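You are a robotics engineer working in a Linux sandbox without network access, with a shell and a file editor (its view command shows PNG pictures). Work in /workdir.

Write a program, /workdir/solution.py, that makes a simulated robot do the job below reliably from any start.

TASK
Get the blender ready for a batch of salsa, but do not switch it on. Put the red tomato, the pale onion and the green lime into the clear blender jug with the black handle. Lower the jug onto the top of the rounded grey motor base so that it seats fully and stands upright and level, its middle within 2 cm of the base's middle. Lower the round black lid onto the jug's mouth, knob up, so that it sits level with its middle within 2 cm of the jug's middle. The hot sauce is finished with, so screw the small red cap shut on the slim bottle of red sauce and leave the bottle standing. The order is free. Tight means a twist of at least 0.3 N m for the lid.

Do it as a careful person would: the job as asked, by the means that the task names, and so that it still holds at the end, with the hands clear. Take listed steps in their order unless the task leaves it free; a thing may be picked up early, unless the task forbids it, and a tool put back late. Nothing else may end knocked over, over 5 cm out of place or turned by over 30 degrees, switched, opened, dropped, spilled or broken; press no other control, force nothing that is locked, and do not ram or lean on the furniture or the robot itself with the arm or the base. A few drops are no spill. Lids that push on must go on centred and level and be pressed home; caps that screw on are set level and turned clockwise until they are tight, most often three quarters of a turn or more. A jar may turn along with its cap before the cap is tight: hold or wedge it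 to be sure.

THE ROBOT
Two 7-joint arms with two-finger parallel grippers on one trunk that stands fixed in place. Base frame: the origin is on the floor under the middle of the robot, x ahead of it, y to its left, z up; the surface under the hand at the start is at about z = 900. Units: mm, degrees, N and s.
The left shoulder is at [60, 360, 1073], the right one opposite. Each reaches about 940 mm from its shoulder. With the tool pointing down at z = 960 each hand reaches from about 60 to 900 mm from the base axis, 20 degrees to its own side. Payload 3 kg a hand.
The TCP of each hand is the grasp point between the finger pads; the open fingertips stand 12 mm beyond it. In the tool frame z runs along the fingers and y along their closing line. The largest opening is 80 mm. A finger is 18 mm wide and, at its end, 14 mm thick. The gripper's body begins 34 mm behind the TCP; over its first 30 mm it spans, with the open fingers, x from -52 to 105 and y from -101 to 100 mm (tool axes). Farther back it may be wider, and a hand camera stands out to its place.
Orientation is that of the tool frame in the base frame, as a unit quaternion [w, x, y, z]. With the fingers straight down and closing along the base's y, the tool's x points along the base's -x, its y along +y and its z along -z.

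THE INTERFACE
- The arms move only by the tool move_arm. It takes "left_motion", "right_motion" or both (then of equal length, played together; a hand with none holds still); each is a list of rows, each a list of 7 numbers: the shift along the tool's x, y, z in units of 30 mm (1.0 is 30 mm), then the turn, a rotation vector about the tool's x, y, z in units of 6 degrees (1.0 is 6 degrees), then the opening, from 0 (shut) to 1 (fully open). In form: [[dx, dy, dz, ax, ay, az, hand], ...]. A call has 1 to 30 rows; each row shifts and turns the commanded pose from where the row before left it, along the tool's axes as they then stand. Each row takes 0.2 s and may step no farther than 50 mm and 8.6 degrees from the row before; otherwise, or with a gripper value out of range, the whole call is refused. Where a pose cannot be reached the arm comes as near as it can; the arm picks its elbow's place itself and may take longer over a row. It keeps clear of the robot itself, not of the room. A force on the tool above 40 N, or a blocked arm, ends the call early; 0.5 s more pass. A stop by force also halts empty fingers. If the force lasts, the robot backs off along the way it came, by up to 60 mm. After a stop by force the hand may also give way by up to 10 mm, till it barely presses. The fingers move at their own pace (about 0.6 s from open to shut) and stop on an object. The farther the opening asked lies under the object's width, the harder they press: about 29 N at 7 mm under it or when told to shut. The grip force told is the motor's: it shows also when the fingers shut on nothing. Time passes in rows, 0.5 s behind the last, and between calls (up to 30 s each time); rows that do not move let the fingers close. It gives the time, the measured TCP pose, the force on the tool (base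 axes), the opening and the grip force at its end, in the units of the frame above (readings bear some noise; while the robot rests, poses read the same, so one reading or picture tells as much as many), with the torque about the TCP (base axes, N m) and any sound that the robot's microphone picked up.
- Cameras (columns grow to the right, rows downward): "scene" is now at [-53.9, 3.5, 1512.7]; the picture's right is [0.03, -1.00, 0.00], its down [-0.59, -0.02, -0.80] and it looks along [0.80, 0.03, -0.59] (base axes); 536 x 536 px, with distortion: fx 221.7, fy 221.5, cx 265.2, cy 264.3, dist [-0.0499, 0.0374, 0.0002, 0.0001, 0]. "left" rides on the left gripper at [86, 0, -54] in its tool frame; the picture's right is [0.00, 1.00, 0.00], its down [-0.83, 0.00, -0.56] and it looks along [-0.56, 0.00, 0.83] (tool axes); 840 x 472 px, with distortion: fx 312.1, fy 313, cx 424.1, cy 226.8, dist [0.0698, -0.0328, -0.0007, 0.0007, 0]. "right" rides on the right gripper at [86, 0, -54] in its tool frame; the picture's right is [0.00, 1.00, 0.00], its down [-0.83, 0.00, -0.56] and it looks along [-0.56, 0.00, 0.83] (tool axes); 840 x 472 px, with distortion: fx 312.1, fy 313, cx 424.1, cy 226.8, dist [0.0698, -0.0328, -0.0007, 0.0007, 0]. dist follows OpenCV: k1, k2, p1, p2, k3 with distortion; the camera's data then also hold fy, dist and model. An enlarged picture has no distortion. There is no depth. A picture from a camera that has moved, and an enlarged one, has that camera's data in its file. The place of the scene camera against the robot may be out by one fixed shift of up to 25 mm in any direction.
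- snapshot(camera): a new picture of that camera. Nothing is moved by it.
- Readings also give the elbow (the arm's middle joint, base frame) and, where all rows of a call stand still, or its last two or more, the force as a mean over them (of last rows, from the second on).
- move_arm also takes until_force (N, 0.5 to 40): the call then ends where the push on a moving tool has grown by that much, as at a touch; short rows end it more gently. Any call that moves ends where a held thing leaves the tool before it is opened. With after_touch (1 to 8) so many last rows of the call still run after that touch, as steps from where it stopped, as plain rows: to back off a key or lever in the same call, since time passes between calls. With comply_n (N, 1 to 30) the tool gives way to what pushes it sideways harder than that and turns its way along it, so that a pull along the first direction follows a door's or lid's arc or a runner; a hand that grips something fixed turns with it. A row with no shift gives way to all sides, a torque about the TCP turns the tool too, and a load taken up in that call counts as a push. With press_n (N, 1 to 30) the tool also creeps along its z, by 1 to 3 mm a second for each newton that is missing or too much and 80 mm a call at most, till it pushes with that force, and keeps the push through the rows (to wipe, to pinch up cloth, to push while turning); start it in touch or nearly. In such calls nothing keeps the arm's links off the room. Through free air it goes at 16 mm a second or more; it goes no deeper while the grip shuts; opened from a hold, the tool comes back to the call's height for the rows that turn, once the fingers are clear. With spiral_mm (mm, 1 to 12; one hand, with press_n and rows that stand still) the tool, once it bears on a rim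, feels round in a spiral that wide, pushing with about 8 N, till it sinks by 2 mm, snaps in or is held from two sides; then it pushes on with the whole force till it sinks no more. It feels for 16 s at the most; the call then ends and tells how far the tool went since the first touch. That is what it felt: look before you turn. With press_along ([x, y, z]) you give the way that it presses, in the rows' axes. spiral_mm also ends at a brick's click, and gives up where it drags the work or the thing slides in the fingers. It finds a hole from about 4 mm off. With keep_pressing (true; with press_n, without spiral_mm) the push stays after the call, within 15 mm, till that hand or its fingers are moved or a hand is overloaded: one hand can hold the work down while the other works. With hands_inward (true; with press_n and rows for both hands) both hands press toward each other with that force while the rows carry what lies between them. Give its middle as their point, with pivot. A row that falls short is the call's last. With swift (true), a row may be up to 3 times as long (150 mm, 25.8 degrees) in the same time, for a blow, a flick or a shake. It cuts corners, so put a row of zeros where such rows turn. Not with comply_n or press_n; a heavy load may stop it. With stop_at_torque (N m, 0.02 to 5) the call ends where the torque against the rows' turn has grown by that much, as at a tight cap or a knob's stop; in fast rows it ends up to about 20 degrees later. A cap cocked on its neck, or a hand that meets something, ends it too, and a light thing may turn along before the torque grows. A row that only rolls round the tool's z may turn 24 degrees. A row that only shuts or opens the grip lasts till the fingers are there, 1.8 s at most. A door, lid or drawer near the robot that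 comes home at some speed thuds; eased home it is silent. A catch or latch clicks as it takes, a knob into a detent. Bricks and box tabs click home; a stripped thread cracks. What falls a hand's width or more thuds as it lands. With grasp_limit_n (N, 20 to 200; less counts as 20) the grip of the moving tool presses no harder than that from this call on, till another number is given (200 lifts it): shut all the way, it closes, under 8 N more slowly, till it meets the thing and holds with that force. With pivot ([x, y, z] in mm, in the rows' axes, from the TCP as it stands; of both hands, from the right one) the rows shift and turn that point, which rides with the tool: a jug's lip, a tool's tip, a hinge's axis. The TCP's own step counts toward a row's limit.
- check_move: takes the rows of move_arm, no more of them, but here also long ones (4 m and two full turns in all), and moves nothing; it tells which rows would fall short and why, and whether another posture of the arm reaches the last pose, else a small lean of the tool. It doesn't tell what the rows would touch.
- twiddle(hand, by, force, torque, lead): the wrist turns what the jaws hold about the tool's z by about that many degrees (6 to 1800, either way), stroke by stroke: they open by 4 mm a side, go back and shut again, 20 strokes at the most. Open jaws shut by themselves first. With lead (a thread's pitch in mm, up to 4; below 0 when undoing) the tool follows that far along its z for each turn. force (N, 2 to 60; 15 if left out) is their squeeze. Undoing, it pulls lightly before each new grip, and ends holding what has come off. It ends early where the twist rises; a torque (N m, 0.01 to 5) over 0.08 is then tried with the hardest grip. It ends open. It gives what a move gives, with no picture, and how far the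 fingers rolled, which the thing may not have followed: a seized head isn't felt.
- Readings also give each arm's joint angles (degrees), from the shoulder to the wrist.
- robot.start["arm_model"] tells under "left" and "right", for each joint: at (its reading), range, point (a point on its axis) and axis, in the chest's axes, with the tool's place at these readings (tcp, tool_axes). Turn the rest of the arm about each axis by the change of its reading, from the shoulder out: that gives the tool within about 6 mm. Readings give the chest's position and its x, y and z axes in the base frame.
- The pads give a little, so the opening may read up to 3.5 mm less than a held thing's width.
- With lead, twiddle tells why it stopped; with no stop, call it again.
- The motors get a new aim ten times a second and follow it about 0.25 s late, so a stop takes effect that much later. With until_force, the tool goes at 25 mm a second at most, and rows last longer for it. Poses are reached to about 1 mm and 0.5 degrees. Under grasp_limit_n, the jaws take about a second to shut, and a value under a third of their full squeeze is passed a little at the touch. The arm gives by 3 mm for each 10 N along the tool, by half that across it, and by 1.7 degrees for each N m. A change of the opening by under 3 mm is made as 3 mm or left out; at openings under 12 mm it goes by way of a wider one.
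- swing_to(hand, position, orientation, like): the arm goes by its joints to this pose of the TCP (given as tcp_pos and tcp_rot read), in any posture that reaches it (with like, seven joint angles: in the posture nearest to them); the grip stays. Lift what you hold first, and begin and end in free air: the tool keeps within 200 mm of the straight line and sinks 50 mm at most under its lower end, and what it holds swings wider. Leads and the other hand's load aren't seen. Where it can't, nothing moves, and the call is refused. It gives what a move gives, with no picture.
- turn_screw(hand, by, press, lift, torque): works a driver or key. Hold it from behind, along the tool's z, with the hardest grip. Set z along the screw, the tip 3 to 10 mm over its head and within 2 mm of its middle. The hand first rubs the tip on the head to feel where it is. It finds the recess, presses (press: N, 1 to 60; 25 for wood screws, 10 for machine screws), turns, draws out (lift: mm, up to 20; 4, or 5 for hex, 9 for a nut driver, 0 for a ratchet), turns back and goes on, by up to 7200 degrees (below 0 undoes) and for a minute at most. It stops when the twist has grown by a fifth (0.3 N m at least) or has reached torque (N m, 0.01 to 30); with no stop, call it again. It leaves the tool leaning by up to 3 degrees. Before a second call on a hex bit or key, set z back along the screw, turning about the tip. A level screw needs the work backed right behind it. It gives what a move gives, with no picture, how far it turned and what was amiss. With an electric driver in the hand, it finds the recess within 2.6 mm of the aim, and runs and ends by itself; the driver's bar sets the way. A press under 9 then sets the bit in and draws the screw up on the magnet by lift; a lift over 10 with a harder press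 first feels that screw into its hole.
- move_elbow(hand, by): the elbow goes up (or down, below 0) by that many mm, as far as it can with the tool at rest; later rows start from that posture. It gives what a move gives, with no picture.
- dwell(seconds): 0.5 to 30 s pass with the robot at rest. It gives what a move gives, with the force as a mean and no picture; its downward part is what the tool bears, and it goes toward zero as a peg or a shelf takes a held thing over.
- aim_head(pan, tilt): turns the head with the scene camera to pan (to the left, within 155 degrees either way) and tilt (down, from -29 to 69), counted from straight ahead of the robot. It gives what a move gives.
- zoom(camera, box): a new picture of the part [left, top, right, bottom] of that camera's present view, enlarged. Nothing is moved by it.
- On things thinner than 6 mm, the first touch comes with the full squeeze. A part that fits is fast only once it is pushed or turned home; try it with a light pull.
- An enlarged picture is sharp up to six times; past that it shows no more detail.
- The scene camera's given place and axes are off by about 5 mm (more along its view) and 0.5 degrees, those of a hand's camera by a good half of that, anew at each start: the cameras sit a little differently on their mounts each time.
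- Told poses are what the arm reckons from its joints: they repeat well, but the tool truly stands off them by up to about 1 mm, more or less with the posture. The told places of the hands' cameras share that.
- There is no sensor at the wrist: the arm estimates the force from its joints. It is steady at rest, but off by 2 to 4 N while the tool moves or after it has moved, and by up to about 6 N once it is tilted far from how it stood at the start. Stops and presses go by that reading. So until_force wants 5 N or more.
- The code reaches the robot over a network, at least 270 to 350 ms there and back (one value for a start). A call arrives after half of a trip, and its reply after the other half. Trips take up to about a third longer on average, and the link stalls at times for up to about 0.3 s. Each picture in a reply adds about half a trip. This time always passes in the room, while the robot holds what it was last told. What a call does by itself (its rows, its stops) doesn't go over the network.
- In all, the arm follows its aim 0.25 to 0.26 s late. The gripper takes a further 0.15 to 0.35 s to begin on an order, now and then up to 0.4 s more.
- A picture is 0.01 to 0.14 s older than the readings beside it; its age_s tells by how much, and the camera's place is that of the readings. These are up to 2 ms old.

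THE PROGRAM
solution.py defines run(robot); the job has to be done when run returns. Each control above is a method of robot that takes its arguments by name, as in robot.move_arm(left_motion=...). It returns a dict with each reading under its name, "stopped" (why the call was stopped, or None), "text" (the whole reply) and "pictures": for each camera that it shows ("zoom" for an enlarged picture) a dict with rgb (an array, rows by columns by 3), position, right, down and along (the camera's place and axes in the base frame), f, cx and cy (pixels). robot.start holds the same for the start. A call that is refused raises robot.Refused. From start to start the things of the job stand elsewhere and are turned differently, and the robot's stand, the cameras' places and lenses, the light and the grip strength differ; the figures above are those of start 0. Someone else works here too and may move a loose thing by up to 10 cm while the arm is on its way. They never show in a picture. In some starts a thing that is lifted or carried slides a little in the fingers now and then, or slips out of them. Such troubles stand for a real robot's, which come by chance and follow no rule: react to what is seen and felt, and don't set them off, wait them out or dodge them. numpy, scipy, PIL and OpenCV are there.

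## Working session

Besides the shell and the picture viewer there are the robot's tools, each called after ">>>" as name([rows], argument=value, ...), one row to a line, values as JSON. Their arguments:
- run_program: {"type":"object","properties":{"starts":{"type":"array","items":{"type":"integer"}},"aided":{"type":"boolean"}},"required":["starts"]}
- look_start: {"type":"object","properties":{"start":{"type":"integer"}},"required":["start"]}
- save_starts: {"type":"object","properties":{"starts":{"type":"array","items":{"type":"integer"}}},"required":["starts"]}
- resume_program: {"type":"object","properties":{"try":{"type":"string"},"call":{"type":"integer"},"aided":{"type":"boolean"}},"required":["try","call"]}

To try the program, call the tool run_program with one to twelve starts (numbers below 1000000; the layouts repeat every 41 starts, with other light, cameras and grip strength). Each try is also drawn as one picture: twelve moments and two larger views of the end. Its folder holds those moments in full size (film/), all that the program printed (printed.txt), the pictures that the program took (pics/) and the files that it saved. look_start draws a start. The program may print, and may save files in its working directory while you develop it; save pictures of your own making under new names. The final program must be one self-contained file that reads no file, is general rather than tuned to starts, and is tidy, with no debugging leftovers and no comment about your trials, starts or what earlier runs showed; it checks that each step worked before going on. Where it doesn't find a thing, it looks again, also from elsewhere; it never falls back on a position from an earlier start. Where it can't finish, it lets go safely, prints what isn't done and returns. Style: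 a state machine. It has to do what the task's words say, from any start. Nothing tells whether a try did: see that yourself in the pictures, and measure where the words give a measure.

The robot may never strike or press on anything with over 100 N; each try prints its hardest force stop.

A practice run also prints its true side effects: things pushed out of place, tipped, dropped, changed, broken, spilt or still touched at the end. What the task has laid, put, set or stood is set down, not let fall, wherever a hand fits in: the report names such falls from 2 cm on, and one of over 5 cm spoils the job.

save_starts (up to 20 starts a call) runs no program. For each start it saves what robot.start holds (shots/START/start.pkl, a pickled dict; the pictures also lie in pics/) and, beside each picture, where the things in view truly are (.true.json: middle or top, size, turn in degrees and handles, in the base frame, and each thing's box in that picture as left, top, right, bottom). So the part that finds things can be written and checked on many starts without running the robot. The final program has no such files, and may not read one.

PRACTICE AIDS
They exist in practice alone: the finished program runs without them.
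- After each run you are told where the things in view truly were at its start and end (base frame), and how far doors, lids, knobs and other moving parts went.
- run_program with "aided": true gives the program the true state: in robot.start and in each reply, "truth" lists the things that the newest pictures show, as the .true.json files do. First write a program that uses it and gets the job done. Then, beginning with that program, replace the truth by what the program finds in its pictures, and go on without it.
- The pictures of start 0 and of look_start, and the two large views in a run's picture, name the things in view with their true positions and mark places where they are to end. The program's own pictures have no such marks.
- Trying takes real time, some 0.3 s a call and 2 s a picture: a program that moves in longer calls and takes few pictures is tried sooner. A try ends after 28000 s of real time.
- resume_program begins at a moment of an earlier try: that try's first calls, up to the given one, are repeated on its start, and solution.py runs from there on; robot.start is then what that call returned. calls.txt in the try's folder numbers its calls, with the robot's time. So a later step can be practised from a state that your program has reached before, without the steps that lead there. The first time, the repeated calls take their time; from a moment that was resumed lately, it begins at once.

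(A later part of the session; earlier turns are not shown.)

```bash
cd /workdir; cat src/c_model.py src/d_plan.py
```

```text
# ---------------------------------------------------------------- the arms and the room

JUG_HEIGHT, BASE_HEIGHT, LID_PLUG, NECK_HEIGHT, CAP_SEAT = 205, 150, 12, 183, 187


def hand_balls(opening):
    """Balls (x, y, z, radius) in the tool frame that fill the gripper, its camera and the flange."""
    balls = [(-41, 0, -57, 14), (-41, 0, -71, 14), (91, 0, -66, 27), (60, 0, -82, 14),
             (0, 0, -128, 46), (0, 0, -160, 46)]
    for side in (-1, 1):
        balls += [(0, side * (opening / 2 + y), z, r) for y, z, r in ((7, 3.5, 9), (12, -11, 10), (14, -26, 11))]
        balls += [(0, side * 70, -126, 30)]
    balls += [(x, y, -44, 10) for x in (-10, 10) for y in np.linspace(-92, 92, 12)]
    balls += [(0, y, z, r) for z, r in ((-62, 24), (-88, 27)) for y in np.linspace(r - 102, 102 - r, 6)]
    return np.array(balls, float)


class Arm:
    """Kinematics of one arm, for many postures at once."""

    def __init__(self, start, hand):
        model, chest = start["arm_model"][hand], np.array(start["chest axes"], float)
        self.rest = np.array(model["at"], float)
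        self.low, self.high = np.array(model["range"], float).T
        self.point = start["chest position"] + np.array(model["point"]) @ chest
        self.axis = unit(np.array(model["axis"]) @ chest)
        self.tcp = start["chest position"] + np.array(model["tcp"]) @ chest
        self.tool = Rotation.from_matrix((np.array(model["tool_axes"]) @ chest).T).as_matrix()
        self.shoulder = self.point[0]
        p, a, flange = self.point, self.axis, self.tcp - 207 * self.tool[:, 2]
        forearm, inner = a[4] * np.sign((p[3] - p[4]) @ a[4]), -a[5] * np.sign(p[0, 1])
        balls = [(2, p[0] + t * (p[2] - p[0]), 72) for t in (0.3, 0.65, 1)]
        balls += [(3, p[3] + s * a[3], 70) for s in (-40, 40)]
        balls += [(4, p[4] + s * forearm, 66) for s in (310, 230, 160)]
        balls += [(4, p[4] + s * forearm + t * inner, r) for s, r in ((85, 56), (0, 60)) for t in (0, 68)]
        balls += [(5, flange, 54), (5, flange - 42 * self.tool[:, 2], 50), (5, (flange + p[4]) / 2, 58)]
        self.link, self.ball, self.radius = (np.array(column) for column in zip(*balls))

    def frames(self, q):
        rot, shift = np.eye(3), np.zeros(3)
        rots, shifts = [], []
        for j in range(7):
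            turn = spin(self.axis[j], q[:, j] - self.rest[j])
            shift = shift + apply(rot, self.point[j] - turn @ self.point[j])
            rot = rot @ turn
            rots.append(rot)
            shifts.append(shift)
        return np.stack(rots, 1), np.stack(shifts, 1)

    def pose(self, q):
        rot, shift = self.frames(q)
        return rot[:, 6] @ self.tcp + shift[:, 6], rot[:, 6] @ self.tool

    def link_balls(self, q):
        rot, shift = self.frames(q)
        return apply(rot[:, self.link], self.ball) + shift[:, self.link]

    def follow(self, q, place, axes, rounds, free_roll=False):
        """Least joint motion towards the poses; gives the postures and how far they miss."""
        for _ in range(rounds):
            rot, shift = self.frames(q)
            tcp, axis = rot[:, 6] @ self.tcp + shift[:, 6], apply(rot, self.axis)
            lever = tcp[:, None] - apply(rot, self.point) - shift
            jac = np.concatenate([np.cross(axis, lever) / 300, axis], 2)
            miss = np.hstack([(place - tcp) / 300, rotvec(axes @ (rot[:, 6] @ self.tool).swapaxes(1, 2))])
            step = (jac @ np.linalg.solve(jac.swapaxes(1, 2) @ jac + 3e-4 * np.eye(6), miss[..., None]))[..., 0]
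            q = q + np.degrees(step) * np.minimum(1, 0.5 / (np.abs(step).max(1, keepdims=True) + 1e-9))
            if free_roll:
                middle = (self.low[6] + self.high[6]) / 2
                q[:, 6] = middle + wrap(q[:, 6] - middle)
            q = np.clip(q, self.low, self.high)
        return q, 300 * norm(miss)

    def postures(self, place, axes, rng):
        """One posture for each pose, found from a random elbow-up one."""
        q = rng.normal((0, 20, 0, 90, 0, 70, 0), (0, 15, 30, 15, 45, 20, 0), (len(place), 7))
        q[:, 0] = self.axis[0, 2] * bearing(place - self.shoulder) - 0.8 * q[:, 2]
        roll = rotvec(self.pose(q)[1].swapaxes(1, 2) @ axes)[:, 2]
        q[:, 6] += np.degrees(roll) * np.sign(self.axis[6] @ self.tool[:, 2])
        return self.follow(q, place, axes, 22, free_roll=True)

    def slack(self, q):
        """Degrees left to the nearest joint limit, or to the stretched elbow."""
        return np.minimum(np.minimum(q - self.low, self.high - q).min(1), q[:, 3] - 27)


# Furniture as boxes in the room's frame: microwave, its dial, its handle, wall, wall cupboard, its handles, oven.
BOXES = np.array([((72, 602, 0), (465, 1102, 1192)), ((56, 625, 0), (78, 700, 1090)),
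                  ((22, 722, 0), (78, 772, 1180)), ((645, -2000, 0), (900, 2000, 2500)),
                  ((372, 140, 1492), (900, 1060, 2500)), ((350, 500, 1540), (400, 630, 2500)),
                  ((0, -1500, 0), (900, -640, 1285))], np.float32)

# Each thing as upright rings about its foot: (offset along its yaw, inner and outer radius, bottom, top).
RINGS = {
    "tomato": [(0, 0, 33, 0, 54)], "lime": [(0, 0, 28, 0, 46)], "onion": [(0, 0, 37, 0, 58), (0, 0, 15, 0, 78)],
    "lid": [(0, 0, 74, 0, 24), (0, 0, 26, 0, 39)], "cap": [(0, 0, 14, 0, 18)],
    "bottle": [(0, 0, 24, 0, 115), (0, 0, 15, 0, 188)],
    "base": [(0, 0, 85, 0, 115), (0, 0, 73, 0, 150)], "dial": [(0, 0, 104, 65, 105)],
    "jug": [(0, 0, 63, 0, 110), (0, 64, 68.5, 60, 205)],
    "handle": [(106, 0, 11, 80, 188), (85, 0, 11, 168, 188), (85, 0, 11, 65, 100)],
}
OWNERS = {"handle": "jug", "dial": "base"}


def circle_of_balls(count, offset, height, radius):
    return [(*(offset * heading(a))[:2], height, radius) for a in np.arange(count) * 360 / count]


# Each thing as balls about its foot, for when it is carried.
LOADS = {
    "tomato": [(0, 0, 27, 33)], "lime": [(0, 0, 25, 28)], "onion": [(0, 0, 35, 38)], "cap": [(0, 0, 12, 14)],
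    "lid": circle_of_balls(16, 63, 11, 11) + circle_of_balls(6, 30, 14, 14),
    "bottle": circle_of_balls(5, 14, 10, 10) + [(0, 0, h, 25) for h in (35, 65, 95, 125)],
    "jug": circle_of_balls(10, 40, 12, 12) + circle_of_balls(8, 38, 52, 25)
           + [(0, 0, h, 68) for h in (100, 135, 170)] + [(106, 0, h, 13) for h in (90, 115, 140, 175)],
}


class World:
    """Where the room and the things are believed to be."""

    def __init__(self):
        self.origin, self.turn = np.zeros(3), 0.0
        self.place, self.yaw = {}, {}

    def to_room(self, points):
        return (points - self.origin) @ spin(UP, self.turn)

    def from_room(self, points):
        return points @ spin(UP, -self.turn) + self.origin

    def on_counter(self, points, margin=0):
        x, y = np.moveaxis(self.to_room(points)[..., :2], -1, 0)
        beside = (y < 606 - margin) | (x < 76 - margin)
        return (x > margin) & (x < 680 - margin) & (y > margin) & (y < 800) & beside

    def supposing(self, name, place):
        other = copy.deepcopy(self)
        other.place[name] = place
        return other

    def with_blender_ready(self):
        other = self.supposing("jug", self.place["base"] + BASE_HEIGHT * UP)
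        other.place = {name: place for name, place in other.place.items() if name not in FRUITS}
        other.place["lid"], other.yaw["lid"] = other.place["jug"] + (JUG_HEIGHT - LID_PLUG) * UP, 0
        other.yaw["jug"] = bearing(other.place["base"] - other.place["bottle"])
        return other

    def rings(self, skip=()):
        """The things and the post of the head as rings: x, y, inner and outer radius, bottom, top, least gap.

        The base's dial may face any way, so its ring is only to be avoided where that can be done."""
        rings = [(-54, 0, 0, 90, 0, 1600, -np.inf)]
        for name, parts in RINGS.items():
            owner = OWNERS.get(name, name)
            if owner in self.place and name not in skip:
                foot, ahead = self.place[owner], heading(self.yaw[owner])
                rings += [(*(foot + d * ahead)[:2], r0, r1, foot[2] + h0, foot[2] + h1, 4 if name == "dial" else -np.inf)
                          for d, r0, r1, h0, h1 in parts]
        return rings

    def free_spots(self, name, radius):
        """Places on the counter with room for a thing, and the gap around it at each."""
        room = grid(np.arange(radius + 25, 340, 20), np.arange(radius + 25, 590 - radius, 20), [COUNTER])
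        base = self.to_room(self.place["base"])
        on_cord = (room[:, 0] > base[0]) & (np.abs(room[:, 1] - base[1]) < radius + 100)
        spots = self.from_room(room[~on_cord])
        gap = np.full(len(spots), 150.0)
        for x, y, _, outer, *_ in self.rings(held(name)):
            gap = np.minimum(gap, norm(spots[:, :2] - (x, y)) - outer - radius)
        return spots[gap > 12], gap[gap > 12]

    def clearance(self, centres, radii, rings, others=None):
        """Least gap, for each row of balls, to the room, the rings and other balls; 60 counts as far."""
        points = centres.reshape(-1, 3).astype(np.float32)
        radius = np.broadcast_to(radii, centres.shape[:2]).ravel().astype(np.float32)
        gap = np.minimum(4 * (points[:, 2] - radius - COUNTER), 60)
        room = self.to_room(points).astype(np.float32).T
        x, y, z = np.ascontiguousarray(points.T)
        reach = radius + 60
        for low, high in BOXES:
            out = [np.maximum(np.maximum(low[i] - room[i], room[i] - high[i]), 0) for i in range(3)]
            gap = np.minimum(gap, np.sqrt(out[0] ** 2 + out[1] ** 2 + out[2] ** 2) - radius)
        for cx, cy, r0, r1, z0, z1, least in rings:
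            near = np.flatnonzero((z - reach < z1) & (np.abs(y - cy) < reach + r1))
            rho = np.hypot(x[near] - cx, y[near] - cy)
            out = np.hypot(np.maximum(np.maximum(r0 - rho, rho - r1), 0),
                           np.maximum(np.maximum(z0 - z[near], z[near] - z1), 0))
            gap[near] = np.minimum(gap[near], np.maximum(out - radius[near], least))
        if others is not None:
            low, high = others[:, :3].min(0) - 130, others[:, :3].max(0) + 130
            near = np.flatnonzero(((points > low - radius[:, None]) & (points < high + radius[:, None])).all(1))
            for ball in others.astype(np.float32):
                gap[near] = np.minimum(gap[near], norm(points[near] - ball[:3]) - ball[3] - radius[near])
        return gap.reshape(centres.shape[:2]).min(1)


# ---------------------------------------------------------------- planning

APPROACH, LIFT, HOVER = 90, 22, 24
CAMERA_PLACE = np.array([86.0, 0, -54])
CAMERA_AXES = np.array([(0, 1, 0), (-0.8266, 0, -0.5628), (-0.5628, 0, 0.8266)])

# For each thing: opening on the way in, the leans of the tool that suit it, the best lean, the cost per degree off it.
GRIPS = {
    "tomato": (80, (-30, -15, 0, 15, 30, 45), 15, 0.1), "lime": (76, (-30, -15, 0, 15, 30, 45), 15, 0.1),
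    "onion": (80, (-30, 0, 15, 30, 40, 50), 40, 0.6), "lid": (78, (-20, 0, 12, 25, 35, 43, 50), 12, 0.3),
    "cap": (52, (-25, -12, 0, 12, 25, 40), 0, 0.4), "bottle": (56, (-25, 0, 15, 30, 45, 60), 0, 0.15),
    "jug": (40, (-20, -10, 0, 10, 20, 30, 38, 45), 0, 0.8),
}


class Batch(dict):
    """Equally long arrays that describe candidate motions, one row each."""

    __getattr__ = dict.__getitem__

    def take(self, index):
        return Batch({key: value[index] for key, value in self.items()})

    def best(self, count, rng=None):
        """The cheapest possible rows; with rng, a varied choice among the cheap ones."""
        cost = self.cost if rng is None else self.cost + rng.exponential(12, len(self.cost))
        order = np.argsort(cost)[:count]
        return self.take(order[np.isfinite(cost[order])])

    def times(self, count):
        return self.take(np.repeat(np.arange(len(self.cost)), count))


def penalty(value, least, enough, weight):
    return np.where(value < least, np.inf, weight * np.maximum(enough - value, 0))


def between(start, end, count):
    """Poses along the straight line and the shortest turn from one pose to another."""
    turn = rotvec(end[1] @ np.swapaxes(start[1], -1, -2))
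    return [(start[0] + t * (end[0] - start[0]), Rotation.from_rotvec(t * turn).as_matrix() @ start[1])
            for t in np.arange(1, count + 1) / count]


def steps(start, end, shift, turn):
    angle = np.degrees(norm(rotvec(end[1] @ np.swapaxes(start[1], -1, -2))))
    return int(np.ceil(max(np.max(norm(end[0] - start[0])) / shift, np.max(angle) / turn, 1)))


def grasps(name, yaw_of_thing):
    """Ways to take a thing: tool axes, the TCP's offset from the thing's foot, and a cost."""
    _, leans, best_lean, weight = GRIPS[name]
    yaw, lean, side = grid(np.arange(0, 360, 10), leans, (-1, 1) if name == "jug" else (0,)).T
    axes, tilt = tool_axes(yaw, lean, 180), np.radians(np.abs(lean))
    tip = 12 * np.cos(tilt) + 9 * np.sin(tilt)
    cost = weight * np.abs(lean - best_lean)
    short, height = 0 * yaw, 0 * yaw
    if name == "jug":
        height += JUG_HEIGHT - 27 + 0.33 * np.abs(lean)
        from_handle = np.abs(wrap(bearing(side[:, None] * axes[:, :, 1]) - yaw_of_thing))
        cost += penalty(from_handle, 35, 60, 0.3)
    elif name == "onion":
        height, short = height + 32, np.maximum(5, 46 * np.cos(tilt) - 32)
    elif name == "lime":
        height += 23
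        cost += 0.5 * np.maximum(np.abs(wrap(2 * (yaw - yaw_of_thing))) / 2 - 15, 0)
    else:
        height += {"tomato": 27, "lid": 26.5 + tip, "cap": 3.5 + tip, "bottle": 169}[name]
        short += 2 * (name == "tomato")
    offset = height[:, None] * UP - short[:, None] * axes[:, :, 2] + 66.5 * side[:, None] * axes[:, :, 1]
    return Batch(axes=axes, offset=offset, lean=lean, cost=cost)


def load_in_tool(name, yaw_of_thing, axes, offset):
    """The balls of a held thing, in the tool frame of each grasp."""
    balls = np.array(LOADS[name], float)
    centres = (balls[:, :3] @ spin(UP, yaw_of_thing).T - offset[:, None]) @ axes
    return np.concatenate([centres, np.broadcast_to(balls[:, 3:], centres.shape[:2] + (1,))], -1)


def held(name):
    return (name, "handle") if name == "jug" else (name,)


class Planner:
    """Tries many candidate motions of one arm on the model and keeps the best."""

    def __init__(self, world, arm, other_arm, other_posture, rng):
        self.world, self.arm, self.rng = world, arm, rng
        q = other_posture[None]
        place, axes = other_arm.pose(q)
        gripper = np.array([(0, y, z, r) for y in (-72, -24, 24, 72) for z, r in ((-55, 28), (-100, 32))]
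                           + [(0, -30, -10, 22), (0, 30, -10, 22), (-41, 0, -64, 18), (91, 0, -66, 27), (0, 0, -150, 48)], float)
        gripper[:, :3] = place + gripper[:, :3] @ axes[0].T
        self.others = np.vstack([np.c_[other_arm.link_balls(q)[0], other_arm.radius + 10], gripper])
        self.extra_rings = []

    def tool_gap(self, place, axes, opening, skip=(), load=None):
        balls = np.broadcast_to(hand_balls(opening), (len(place),) + hand_balls(opening).shape)
< truncated lines 299-345 >
...ost + cost)
        return batch.best(count)

    def carries(self, name, batch, goals, count=240):
        """Paths for a thing, from grasps (q, place, axes, offset, lean) to goals for its foot (foot, cost)."""
        opening, skip = GRIPS[name][0], held(name)
        batch = Batch(batch, load=load_in_tool(name, self.world.yaw[name], batch.axes, batch.offset))
        batch = batch.times(max(12, 1500 // len(batch.cost)))
        size = len(batch.cost)
        goal = goals.take(self.rng.integers(len(goals.cost), size=size))
        turn = bearing(goal.foot - self.arm.shoulder) - bearing(batch.place - self.arm.shoulder)
        turn = np.clip(turn * self.rng.random(size) + self.rng.normal(0, 40, size), -150, 150)
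        twist = spin(UP, turn)
        end_axes, end = twist @ batch.axes, goal.foot + apply(twist, batch.offset)
        if "lean" in goals:
            end_axes = tool_axes(bearing(-np.cross(UP, end_axes[:, :, 1])), goal.lean, 180)
            end = goal.foot + apply(end_axes @ batch.axes.swapaxes(1, 2), batch.offset - 27 * UP) + 27 * UP
        gap = self.tool_gap(end, end_axes, opening, skip)
        cost = batch.cost + goal.cost + 0.05 * np.abs(turn) + penalty(gap, 3, 10, 1.5)
        if name == "jug":
            handle = goal.foot + 106 * heading(self.world.yaw[name] + turn)
            for other in {"bottle", "cap"} & set(self.world.place):
                cost += penalty(norm(flat(handle - self.world.place[other])), 0, 170, 0.15)
        batch.update(end=end, end_axes=end_axes, foot=goal.foot, turn=turn, cost=cost)
        batch = batch.best(size)
        if len(batch.cost):
            q, miss = self.arm.follow(batch.q, batch.end + HOVER * UP, batch.end_axes, 14)
            batch["cost"] = batch.cost + self.posture_cost(q, miss, skip)
            batch = batch.best(count // 6, self.rng)
        if len(batch.cost):
            batch = self._route(batch.times(count // len(batch.cost)), name)
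        return batch

    def _route(self, batch, name):
        opening, skip, size = GRIPS[name][0], held(name), len(batch.cost)
        lifted, hover = batch.place + LIFT * UP, batch.end + HOVER * UP
        rise = self.rng.choice([0, 0, 25, 50, 90, 150, 220], size)
        level = np.maximum(lifted[:, 2], hover[:, 2]) + rise
        corners = []
        for point in (lifted, hover):
            back = self.rng.choice([0, 0, 50, 110, 190], size)[:, None] * unit(flat(self.arm.shoulder - point))
            corners.append(flat(point) + back + level[:, None] * UP)
        corners[1][:, 2] -= self.rng.choice([0, 1], size) * rise * (hover[:, 2] > lifted[:, 2] + 100)
        path = np.stack([lifted, *corners, hover], 1)
        poses = [(path[:, i], batch.axes if i < 2 else batch.end_axes) for i in range(4)]
        q, _ = self.arm.follow(batch.q, lifted, batch.axes, 3)
        q, carrying = self.trace(q, poses, opening, skip, batch.load)
        away = batch.end - 60 * batch.end_axes[:, :, 2]
        q_away, leaving = self.trace(q, [(p, batch.end_axes) for p in (hover, batch.end, away)], opening, skip)
        length = norm(np.diff(path, axis=1)).sum(1)
        batch.update(path=path, q_end=q, cost=batch.cost + carrying + 0.3 * leaving + 0.02 * length + 0.05 * rise)
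        return batch.best(5)

    def fetches(self, name):
        batch = grasps(name, self.world.yaw[name])
        batch["place"] = self.world.place[name] + batch.offset
        return self.approaches(batch, GRIPS[name][0], (name,))

    def transfer(self, name, goals):
        """The best ways, if any, to take a thing from where it is to one of the goals."""
        batch = self.fetches(name)
        if len(batch.cost):
            batch = self.carries(name, batch.best(125, self.rng), goals)
        return batch

    def stations(self, foot):
        """Postures with the fingers straight down on the cap of a bottle that stands at foot."""
        yaw = np.arange(0, 360, 20.0)
        offset = np.tile(CAP_SEAT * UP, (len(yaw), 1))
        batch = Batch(axes=tool_axes(yaw), offset=offset, place=foot + offset, cost=0 * yaw)
        gap = self.tool_gap(batch.place, batch.axes, 44, ("bottle", "cap"))
        batch["cost"] = batch.cost + penalty(gap.min(), 6, 20, 1.5)
        batch = self.approaches(batch, GRIPS["cap"][0], ("bottle", "cap"), 2, 45)
        if len(batch.cost):
            batch["cost"] = batch.cost + 0.05 * np.abs(batch.q[:, 6] - (self.arm.low[6] + self.arm.high[6]) / 2)
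        return batch.best(3, self.rng)

    def holds(self, foot):
        """Ways to hold the standing bottle from the side, under a hand that turns above it."""
        yaw, lean = grid(bearing(foot - self.arm.shoulder) + span(100, 10), (60, 64)).T
        offset = 87 * UP - 5 * heading(yaw)
        batch = Batch(axes=tool_axes(yaw, lean), offset=offset, place=foot + offset, cost=0 * yaw)
        self.extra_rings = [(foot[0], foot[1], 0, 105, foot[2] + 218, foot[2] + 330, -np.inf)]
        batch = self.approaches(batch, 72, ("bottle", "cap"), tries=6)
        self.extra_rings = []
        return batch

    def free_path(self, q_from, q_to, q_rest):
        """Postures to pass through, in free air, from one posture to another; None if none is found."""
        nodes = [q_from[None], q_to[None], q_rest[None]]
        for q in (q_from, q_to):
            place, axes = self.arm.pose(q[None])
            rise, back = grid((0, 80, 180, 320), (0, 120, 260)).T
            place = place + rise[:, None] * UP + back[:, None] * unit(flat(self.arm.shoulder - place))
            nodes.append(self.arm.follow(np.tile(q, (len(place), 1)), place, axes, 12)[0][1:])
        nodes = np.vstack(nodes)
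        mixed = nodes[self.rng.integers(len(nodes), size=(2, 60))].mean(0) + self.rng.normal(0, 15, (60, 7))
        nodes = np.vstack([nodes, np.clip(mixed, self.arm.low + 5, self.arm.high - 5)])
        gaps = self.body_gap(nodes)
        keep = (gaps > 28) | (np.arange(len(nodes)) < 2)
        nodes, gaps = nodes[keep], gaps[keep]
        length = norm((nodes[:, None] - nodes) * (1, 1, 1, 1, 0.6, 0.6, 0.3)) + 15
        checked = set()
        for _ in range(300):
            previous = dijkstra(length, indices=1, return_predecessors=True)[1]
            if previous[0] < 0:
                break
            route = [0]
            while route[-1] != 1:
                route.append(previous[route[-1]])
            for a, b in zip(route, route[1:]):
                if (a, b) not in checked:
                    line = np.linspace(nodes[a], nodes[b], int(length[a, b] / 3))
                    from_ends = norm(self.arm.pose(line)[0][:, None] - self.arm.pose(line[[0, -1]])[0])
                    wanted = np.minimum((gaps[[a, b]] - 3 + 0.15 * from_ends).min(1), 25)
                    if (self.body_gap(line) < wanted).any():
                        length[a, b] = length[b, a] = 0
                        break
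                    checked.add((a, b))
            else:
                return nodes[route]
        return None

    def body_gap(self, q):
        return np.minimum(self.tool_gap(*self.arm.pose(q), 80), self.arm_gap(q))

    def viewpoint(self, target, eyes, q_now):
        """A posture and pose from which the hand camera, at one of the eyes, looks at the target; or None."""
        eye = np.repeat(eyes, 12, 0)
        along = unit(target - eye)
        right = unit(np.cross(along, heading(np.tile(np.arange(0, 360, 30), len(eyes)))))
        camera = np.stack([right, np.cross(along, right), along], 1)
        axes = camera.swapaxes(1, 2) @ CAMERA_AXES
        place = eye - axes @ CAMERA_PLACE
        cost = penalty(self.tool_gap(place, axes, 80), 25, 45, 1) + 25 * (1 + axes[:, 2, 2])
        batch = Batch(place=place, axes=axes, cost=cost).best(150)
        batch = self.with_postures(batch, batch.place, batch.axes, 2).best(300)
        if len(batch.cost):
            batch["cost"] = batch.cost + 0.1 * norm((batch.q - q_now) * (1, 1, 1, 1, 0.6, 0.6, 0.3))
            return batch.best(1).take(0)
        return None


def goal_at(foot):
    return Batch(foot=np.array([foot]), cost=np.zeros(1))


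def cost_of(plan):
    return np.inf if plan is None else plan.cost


def radius_of(name):
    return max(ring[2] for ring in RINGS[name])


def spread(spots, cost, count):
    """The cheapest spots that are not close to one another."""
    chosen = []
    for i in np.argsort(cost):
        if len(chosen) < count and all(norm(spots[i] - spots[j]) > 50 for j in chosen):
            chosen.append(i)
    return spots[chosen]


class Tactics:
    """Chooses which hand does a step and how. A plan is one row of a batch, with its hand, thing and goal."""

    def __init__(self, start):
        self.arms = {hand: Arm(start, hand) for hand in HANDS}
        self.rng = np.random.default_rng(0)
        self.rest = {}

    def aim_rest(self, target):
        """Resting postures, out of each other's way, from which both hand cameras overlook the target."""
        for hand, side in zip(HANDS, (1, -1)):
            place = np.array([[310, 330 * side, 1400.0]])
            axes = tool_axes(0.6 * bearing(target - place), -5)
            self.rest[hand] = self.arms[hand].follow(np.array([[0, -25, 0, 100, 0, 105, 0.0]]), place, axes, 25)[0][0]

    def planner(self, world, hand, other_posture=None):
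        other_posture = self.rest[OTHER[hand]] if other_posture is None else other_posture
        return Planner(world, self.arms[hand], self.arms[OTHER[hand]], other_posture, self.rng)

    def direct(self, world, name, goals, goal):
        plans = [(hand, self.planner(world, hand).transfer(name, goals)) for hand in HANDS]
        plans = [Batch(batch.take(0), hand=hand, name=name, goal=goal) for hand, batch in plans if len(batch.cost)]
        return min(plans, key=lambda plan: plan.cost, default=None)

    def to_best_spot(self, world, name, spots, costs):
        costs = np.array(costs, float)
        goals = Batch(foot=spots, cost=costs).best(6)
        return self.direct(world, name, goals, "counter") if len(goals.cost) else None

    def transfer(self, world, name, goals, goal):
        """A plan to the goal; where that is out of reach or tight, one to a spot from which it is easier."""
        plan = self.direct(world, name, goals, goal)
        if cost_of(plan) > 75:
            spots, gap = world.free_spots(name, radius_of(name))
            spots = spread(spots, 0.1 * norm(flat(spots) - (500, 0, 0)) + np.maximum(60 - gap, 0), 6)
            onward = [self.direct(world.supposing(name, spot), name, goals, goal) for spot in spots]
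            relay = self.to_best_spot(world, name, spots, [cost_of(step) + 25 for step in onward])
            if cost_of(relay) < cost_of(plan):
                return relay
        return plan

    def fetch_cost(self, world, name):
        return min(np.min(self.planner(world, hand).fetches(name).cost, initial=np.inf) for hand in HANDS)

    def onto_base(self, world):
        """A plan to put the jug on the base; or first, to move a thing that the jug would shut in there."""
        top = world.place["base"] + BASE_HEIGHT * UP
        later = world.supposing("jug", top)
        for name in ("lid",) + FRUITS:
            if name in world.place and self.fetch_cost(later, name) > max(60, self.fetch_cost(world, name) + 25):
                spots, gap = world.free_spots(name, radius_of(name))
                spots = spread(spots, np.maximum(40 - gap, 0) - 0.1 * norm(flat(spots - top)), 6)
                costs = [self.fetch_cost(later.supposing(name, spot), name) for spot in spots]
                plan = self.to_best_spot(world, name, spots, np.where(np.array(costs) < 45, costs, np.inf))
                if plan is not None:
                    return plan
        return self.transfer(world, "jug", goal_at(top), "base")

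    def onto_jug(self, world):
        return self.transfer(world, "lid", goal_at(world.place["jug"] + JUG_HEIGHT * UP), "jug")

    def into_jug(self, world, name):
        lean, height = grid((0, 15, 30, 45, 55), (-14, -6, 2, 10, 18)).T
        foot = world.place["jug"] + (JUG_HEIGHT - 27 + height)[:, None] * UP
        return self.transfer(world, name, Batch(foot=foot, lean=lean, cost=0.8 * height + 0.1 * lean), "jug")

    def screwing(self, world, tries=1):
        """A plan for one hand to hold the bottle where it stands and the other to turn the cap, or None."""
        plans, foot = [], world.place["bottle"]
        for hand in HANDS * tries:
            turns = self.planner(world, OTHER[hand]).stations(foot)
            for turn in map(turns.take, range(len(turns.cost))):
                hold = self.planner(world, hand, turn.q).holds(foot)
                if len(hold.cost):
                    plans.append(Batch(hold.take(0), hand=hand, name="bottle", goal="held", turn=turn,
                                       cost=turn.cost + hold.cost[0]))
                    break
        return min(plans, key=lambda plan: plan.cost, default=None)

    def onto_bottle(self, world):
        """A plan to set the cap on the bottle; or first, to bring the bottle where both hands can work on it.

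        Its total is the cost of all the work on the sauce."""
        def capping(world, transfer):
            return transfer(world, "cap", goal_at(world.place["bottle"] + NECK_HEIGHT * UP), "bottle")

        plans, here = [], self.screwing(world, 2)
        plan = here and capping(world, self.transfer)
        if plan:
            plans.append(Batch(plan, total=here.cost + plan.cost))
        if not plans or plans[0].total > 100:
            spots, gap = world.free_spots("bottle", radius_of("bottle"))
            apart = norm(flat(spots - world.place["cap"]))
            cost = np.maximum(100 - gap, 0) + np.maximum(150 - apart, 0) + 0.06 * norm(flat(spots) - (500, -50, 0))
            spots = spread(spots, cost, 14)
            there = [self.screwing(world.supposing("bottle", spot)) for spot in spots]
            move = self.to_best_spot(world, "bottle", spots, [cost_of(plan) for plan in there])
            if move and norm(move.foot - world.place["bottle"]) > 40:
                onward = capping(world.supposing("bottle", move.foot), self.direct)
                plans.append(Batch(move, total=move.cost + min(cost_of(onward), 150) + 50))
        return min(plans, key=lambda plan: plan.total, default=None)

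    def sauce_goes_first(self, world):
        """Whether the sauce is easier to shut now than once the jug stands on the base."""
        now, later = (self.onto_bottle(state) for state in (world, world.with_blender_ready()))
        return now is not None and (later is None or now.total + 5 < later.total)

    def back_to(self, world, name, home):
        shifts = grid(span(20, 10), span(20, 10), [0])
        shifts = shifts[world.on_counter(home + shifts, radius_of(name)) | (norm(shifts) == 0)]
        return self.direct(world, name, Batch(foot=home + shifts, cost=0.5 * norm(shifts)), "home")
```

```bash
cd /workdir; head -300 src/e_job.py
```

```text
# ---------------------------------------------------------------- the robot

class Body:
    """The robot's controls, in poses and postures instead of rows."""

    def __init__(self, robot):
        self.robot, self.now = robot, dict(robot.start)
        self.asked = dict.fromkeys(HANDS, 80.0)
        self.shift, self.cast = {}, {}

    def call(self, control, **arguments):
        """Runs a control and tells why it stopped, if it did."""
        try:
            reply = getattr(self.robot, control)(**arguments)
        except self.robot.Refused as refusal:
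            raise Trouble(f"{control} was refused: {refusal}") from None
        self.now.update(reply)
        return reply.get("stopped")

    def read(self, hand, reading):
        return np.array(self.now[f"{hand}_{reading}"], float)

    def pose(self, hand):
        return self.read(hand, "tcp_pos"), Rotation.from_quat(np.roll(self.read(hand, "tcp_rot"), -1)).as_matrix()

    def posture(self, hand):
        return self.read(hand, "joint angles")

    def calibrate(self, hand):
        """Finds how the hand camera sits on its mount from the present picture, and gives that view."""
        picture = self.now["pictures"][hand]
        view = View(picture)
        shift, score = camera_shift(view, *self.pose(hand), self.read(hand, "opening"))
        self.shift[hand], self.cast[hand] = shift * (score > 0.45), view.cast
        return View(picture, self.shift[hand], self.cast[hand])

    def view(self, hand):
        self.call("snapshot", camera=hand)
        return View(self.now["pictures"][hand], self.shift[hand], self.cast[hand])

    def grip(self, hand, opening):
        self.asked[hand] = opening
        self.call("move_arm", **{hand + "_motion": [[0, 0, 0, 0, 0, 0, opening / 80]] * 2})

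    def move(self, hand, pose, pace=22, touch=None):
        """A straight move, pace mm to a row. With touch (N), tells whether it ended at a touch."""
        at, rows = self.pose(hand), []
        for place, axes in between(at, pose, min(steps(at, pose, pace, 5), 30)):
            rows.append([*((place - at[0]) @ at[1] / 30), *(np.degrees(rotvec(at[1].T @ axes)) / 6), self.asked[hand] / 80])
            at = place, axes
        options = {"until_force": touch} if touch else {}
        stopped = self.call("move_arm", **{hand + "_motion": np.round(rows, 4).tolist()}, **options)
        if stopped and touch and "as much as was asked" in stopped:
            return True
        if stopped:
            raise Trouble(stopped)
        if steps(self.pose(hand), pose, 6, 3) > 1:
            raise Trouble(f"the {hand} hand fell short of its pose")
        return False

    def swing(self, hand, arm, route):
        """Goes by the joints through a list of postures, in short stages."""
        for start, end in zip(route, route[1:]):
            stages = int(np.abs((end - start) * (1, 1, 1, 1, 0.7, 0.7, 0.3)).max() // 45) + 1
            for q in np.linspace(start, end, stages + 1)[1:]:
                place, axes = arm.pose(q[None])
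                stopped = self.call("swing_to", hand=hand, position=place[0].tolist(), like=q.tolist(),
                                    orientation=np.roll(Rotation.from_matrix(axes[0]).as_quat(), 1).tolist())
                if stopped or np.abs(self.posture(hand) - q).max() > 25:
                    raise Trouble(stopped or f"the {hand} arm took another posture")


# ---------------------------------------------------------------- the job

BLENDER_STEPS = {
    "jug": "the jug is not on the motor base", "onion": "the onion is not in the jug",
    "lime": "the lime is not in the jug", "tomato": "the tomato is not in the jug", "lid": "the lid is not on the jug",
}
SAUCE_STEPS = {
    "cap": "the cap is not on the bottle", "screw": "the cap is not screwed tight", "home": "the bottle is not back in its place",
}
WAITS_FOR = {"lid": ("jug",) + FRUITS, "home": ("cap", "screw")}
MOST_TRIES = 7

# For each thing: the least outline score to know it where it is expected, and to trust a find elsewhere.
SCORES = {"tomato": (0.3, 0.45), "lime": (0.3, 0.45), "onion": (0.25, 0.35), "lid": (0.28, 0.4),
          "jug": (0.25, 0.38), "base": (0.35, 0.5), "bottle": (0.15, 0.22), "cap": (0.28, 0.38)}

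# For each thing: the opening asked to hold it, and the least and the most that the opening then reads.
HOLDS = {"tomato": (61.5, 46, 68), "lime": (40, 41, 62), "onion": (64, 64.5, 78), "lid": (0, 42, 56),
         "cap": (0, 20, 31), "bottle": (0, 16, 50), "jug": (0, 1.2, 10)}

# Things that drop into a mouth: how deep, and how far apart to try when they land on its rim.
SEATS = {"lid": (LID_PLUG, 4.5), "cap": (11, 1.6)}


def rings_of_tries(count):
    """Offsets on a honeycomb of unit pitch, nearest first."""
    offsets = grid(span(3, 1), span(3, 1)) @ [(1, 0, 0), (0.5, 0.866, 0)]
    return offsets[np.lexsort((bearing(offsets), norm(offsets).round(2)))[:count]]


class Job:
    """The state machine. Each state is a method that returns the name of the next one."""

    def __init__(self, robot):
        self.body, self.world, self.tactics = Body(robot), World(), Tactics(robot.start)
        self.done, self.tries, self.lost = {"home"}, Counter(), set(SCORES)
        self.steps = self.plan = self.in_hand = self.home = None
        self.trail, self.backs, self.views = [], {}, []

    def run(self):
        state = "orient"
        while state != "end":
            try:
                state = getattr(self, state)()
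            except Trouble as trouble:
                print(f"{state}: {trouble}")
                self.tries["recover"] += 1
                state = "recover" if self.tries["recover"] < 40 else "give_up"

    # ---- states

    def orient(self):
        """Calibrates the hand cameras and finds the counter."""
        views = [self.body.calibrate(hand) for hand in HANDS]
        self.world.origin, self.world.turn, _ = find_room(views)
        self.tactics.aim_rest(np.array([620.0, 0, COUNTER]))
        for hand in HANDS:
            self.body.swing(hand, self.tactics.arms[hand], [self.body.posture(hand), self.tactics.rest[hand]])
        self.views = views + [self.body.view(hand) for hand in HANDS]
        self.world.origin, self.world.turn, _ = find_room(self.views)
        self.tactics.aim_rest(self.world.from_room(np.array([250, 300, COUNTER])))
        return "survey"

    def survey(self):
        """With both hands at rest, checks where the things are; looks from elsewhere for any that are lost."""
        self.rest_hands()
        views, self.views = self.views or [self.body.view(hand) for hand in HANDS], []
        self.find_things(views, SCORES)
        targets = [self.world.place[name] for name in self.lost if name in self.world.place]
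        targets += list(self.world.from_room(np.array([(330, 90, 900), (330, 380, 900), (120, 430, 900), (120, 130, 900.0)])))
        for target in targets:
            if self.lost:
                self.find_things(self.look_at(target), self.lost.copy())
        for name in self.lost:
            print(f"The {name} is nowhere to be seen.")
            self.world.place.pop(name, None)
        self.lost.clear()
        self.rest_hands()
        return "choose"

    def choose(self):
        """Plans the first open step that can be done now."""
        if self.steps is None:
            first = {"base", "bottle", "cap"} <= set(self.world.place) and self.tactics.sauce_goes_first(self.world)
            self.steps = [*SAUCE_STEPS, *BLENDER_STEPS] if first else [*BLENDER_STEPS, *SAUCE_STEPS]
        left = [step for step in self.steps if step not in self.done and self.tries[step] < MOST_TRIES]
        for step in left:
            if not set(WAITS_FOR.get(step, ())) & set(left):
                self.plan = self.plan_step(step) or self.plan_step(step)
                if self.plan:
                    self.tries[step] += 1
                    return "reach"
        if not left:
            return "report"
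        self.tries[left[0]] += 3
        self.lost = set(SCORES) - set(self.world.place) - self.done
        return "survey"

    def reach(self):
        """Brings the open fingers round the thing, looking at it on the way."""
        plan, hand = self.plan, self.plan.hand
        self.travel(hand, plan.q_before)
        self.approach(hand, plan, plan.name, 72 if plan.goal == "held" else GRIPS[plan.name][0])
        return "grasp"

    def grasp(self):
        plan, body = self.plan, self.body
        body.grip(plan.hand, HOLDS[plan.name][0])
        while plan.name == "tomato" and body.read(plan.hand, "grip_force") < 2 and body.asked[plan.hand] > 46:
            body.grip(plan.hand, body.asked[plan.hand] - 3.2)
        self.check_hold()
        if plan.goal == "held":
            return "screw"
        if plan.name == "bottle" and self.home is None:
            self.home = self.world.place["bottle"]
        self.in_hand, self.trail = (np.eye(3), -plan.offset @ plan.axes), [body.pose(plan.hand)]
        return "carry"

    def carry(self):
        plan = self.plan
        for i, place in enumerate(plan.path):
            pose = place, plan.axes if i < 2 else plan.end_axes
            if i == 0 or steps(self.body.pose(plan.hand), self.corrected(pose), 2, 1) > 1:
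                self.body.move(plan.hand, self.corrected(pose), 8 if i == 0 else 20)
                self.trail.append(self.body.pose(plan.hand))
                self.check_hold()
                self.steady(pose)
            if i == 0 and plan.goal == "base":
                self.check_base()
        return "seat" if plan.name in SEATS and plan.goal != "counter" else "lower"

    def lower(self):
        """Sets the thing down, or holds a fruit as deep in the jug's mouth as the hand fits."""
        plan = self.plan
        if plan.goal == "jug":
            self.sight(plan.hand, "jug", 14)
            self.aim(self.world.place["jug"])
            self.body.move(plan.hand, (plan.end + HOVER * UP, plan.end_axes), 8)
        beyond = 0 if plan.goal == "jug" else 5 if plan.name in FRUITS else 12
        pose = self.corrected((plan.end - beyond * UP, plan.end_axes))
        touched = self.body.move(plan.hand, pose, 3.5, touch=10 if plan.name == "jug" else 7)
        short = self.body.pose(plan.hand)[0][2] - pose[0][2] - beyond
        if short > 20:
            raise Trouble(f"the {plan.name} met something on the way down")
        if plan.name == "jug" and not touched:
            raise Trouble("nothing bears the jug")
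        self.check_hold()
        return "release"

    def seat(self):
        """Lowers the lid or the cap into its mouth; where it lands on the rim, tries a little beside."""
        plan, body = self.plan, self.body
        depth, pitch = SEATS[plan.name]
        if plan.name == "cap":
            self.aim_at_neck()
        for offset in pitch * rings_of_tries(19):
            body.move(plan.hand, self.corrected((plan.end + offset + 5 * UP, plan.end_axes)), 8)
            pose = self.corrected((plan.end + offset - (depth + 7) * UP, plan.end_axes))
            body.move(plan.hand, pose, 2.5, touch=6)
            sunk = depth + 7 - (body.pose(plan.hand)[0][2] - pose[0][2])
            self.check_hold()
            if sunk > 0.6 * depth:
                plan["foot"] = plan.foot + offset - depth * UP
                return "release"
            body.move(plan.hand, self.corrected((plan.end + offset + 5 * UP, plan.end_axes)), 8)
        raise Trouble(f"the {plan.name} did not find its seat")

    def release(self):
        """Lets go, draws back and sees whether the thing stands as it should."""
        plan, world = self.plan, self.world
        self.in_hand = None
        self.backs[plan.hand] = GRIPS[plan.name][0], 60
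        self.back_off(plan.hand)
        world.place[plan.name], world.yaw[plan.name] = plan.foot, world.yaw[plan.name] + plan.turn
        if plan.name in FRUITS and plan.goal == "jug":
            del world.place[plan.name]
            view = self.body.view(plan.hand)
            if fruit_in_jug(view, plan.name, world.place["jug"]) < SCORES[plan.name][0]:
                self.lost.add(plan.name)
                raise Trouble(f"the {plan.name} is not seen in the jug")
            self.done.add(plan.name)
            self.sight(plan.hand, "jug", 14, view)
            return "survey"
        self.sight(plan.hand, plan.name, 20)
        if plan.name == "bottle":
            self.done = self.done | {"home"} if norm(world.place["bottle"] - self.home) < 35 else self.done - {"home"}
        elif plan.goal != "counter":
            if norm(flat(world.place[plan.name] - world.place[plan.goal])) > 12:
                raise Trouble(f"the {plan.name} is off the middle of the {plan.goal}")
            self.done.add(plan.name)
            if plan.name == "cap":
                del world.place["cap"]
        return "survey"

    def screw(self):
        """With the bottle held, the other hand turns the cap till it is tight."""
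        hand, body = OTHER[self.plan.hand], self.body
        self.travel(hand, self.plan.turn.q_before)
        self.approach(hand, self.plan.turn, "bottle", 50)
        body.grip(hand, 0)
        if not 24 < body.read(hand, "opening") < 30:
            self.done.discard("cap")
            self.lost.add("cap")
            raise Trouble("the cap is not on the bottle")
        rolled, stopped = 0, None
        while rolled < 1400 and not stopped:
            stopped = body.call("twiddle", hand=hand, by=540, force=20, torque=0.45, lead=3.5)
            rolled += abs(body.now.get("fingers rolled", 540))
        body.asked[hand] = 50
        if "twist" not in (stopped or ""):
            raise Trouble(f"the cap did not come tight ({stopped})")
        self.back_off(hand)
        self.sight(hand, "bottle", 8)
        self.done.add("screw")
        self.travel(hand, self.tactics.rest[hand])
        self.back_off(self.plan.hand)
        return "survey"

    def recover(self):
        """Puts back what is still held, the way it came, and frees both hands."""
        plan = self.plan
        if self.in_hand is not None:
            self.in_hand, self.backs[plan.hand] = None, (GRIPS[plan.name][0], 60)
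            self.lost.add(plan.name)
            if self.holding():
                for pose in self.trail[:0:-1]:
```

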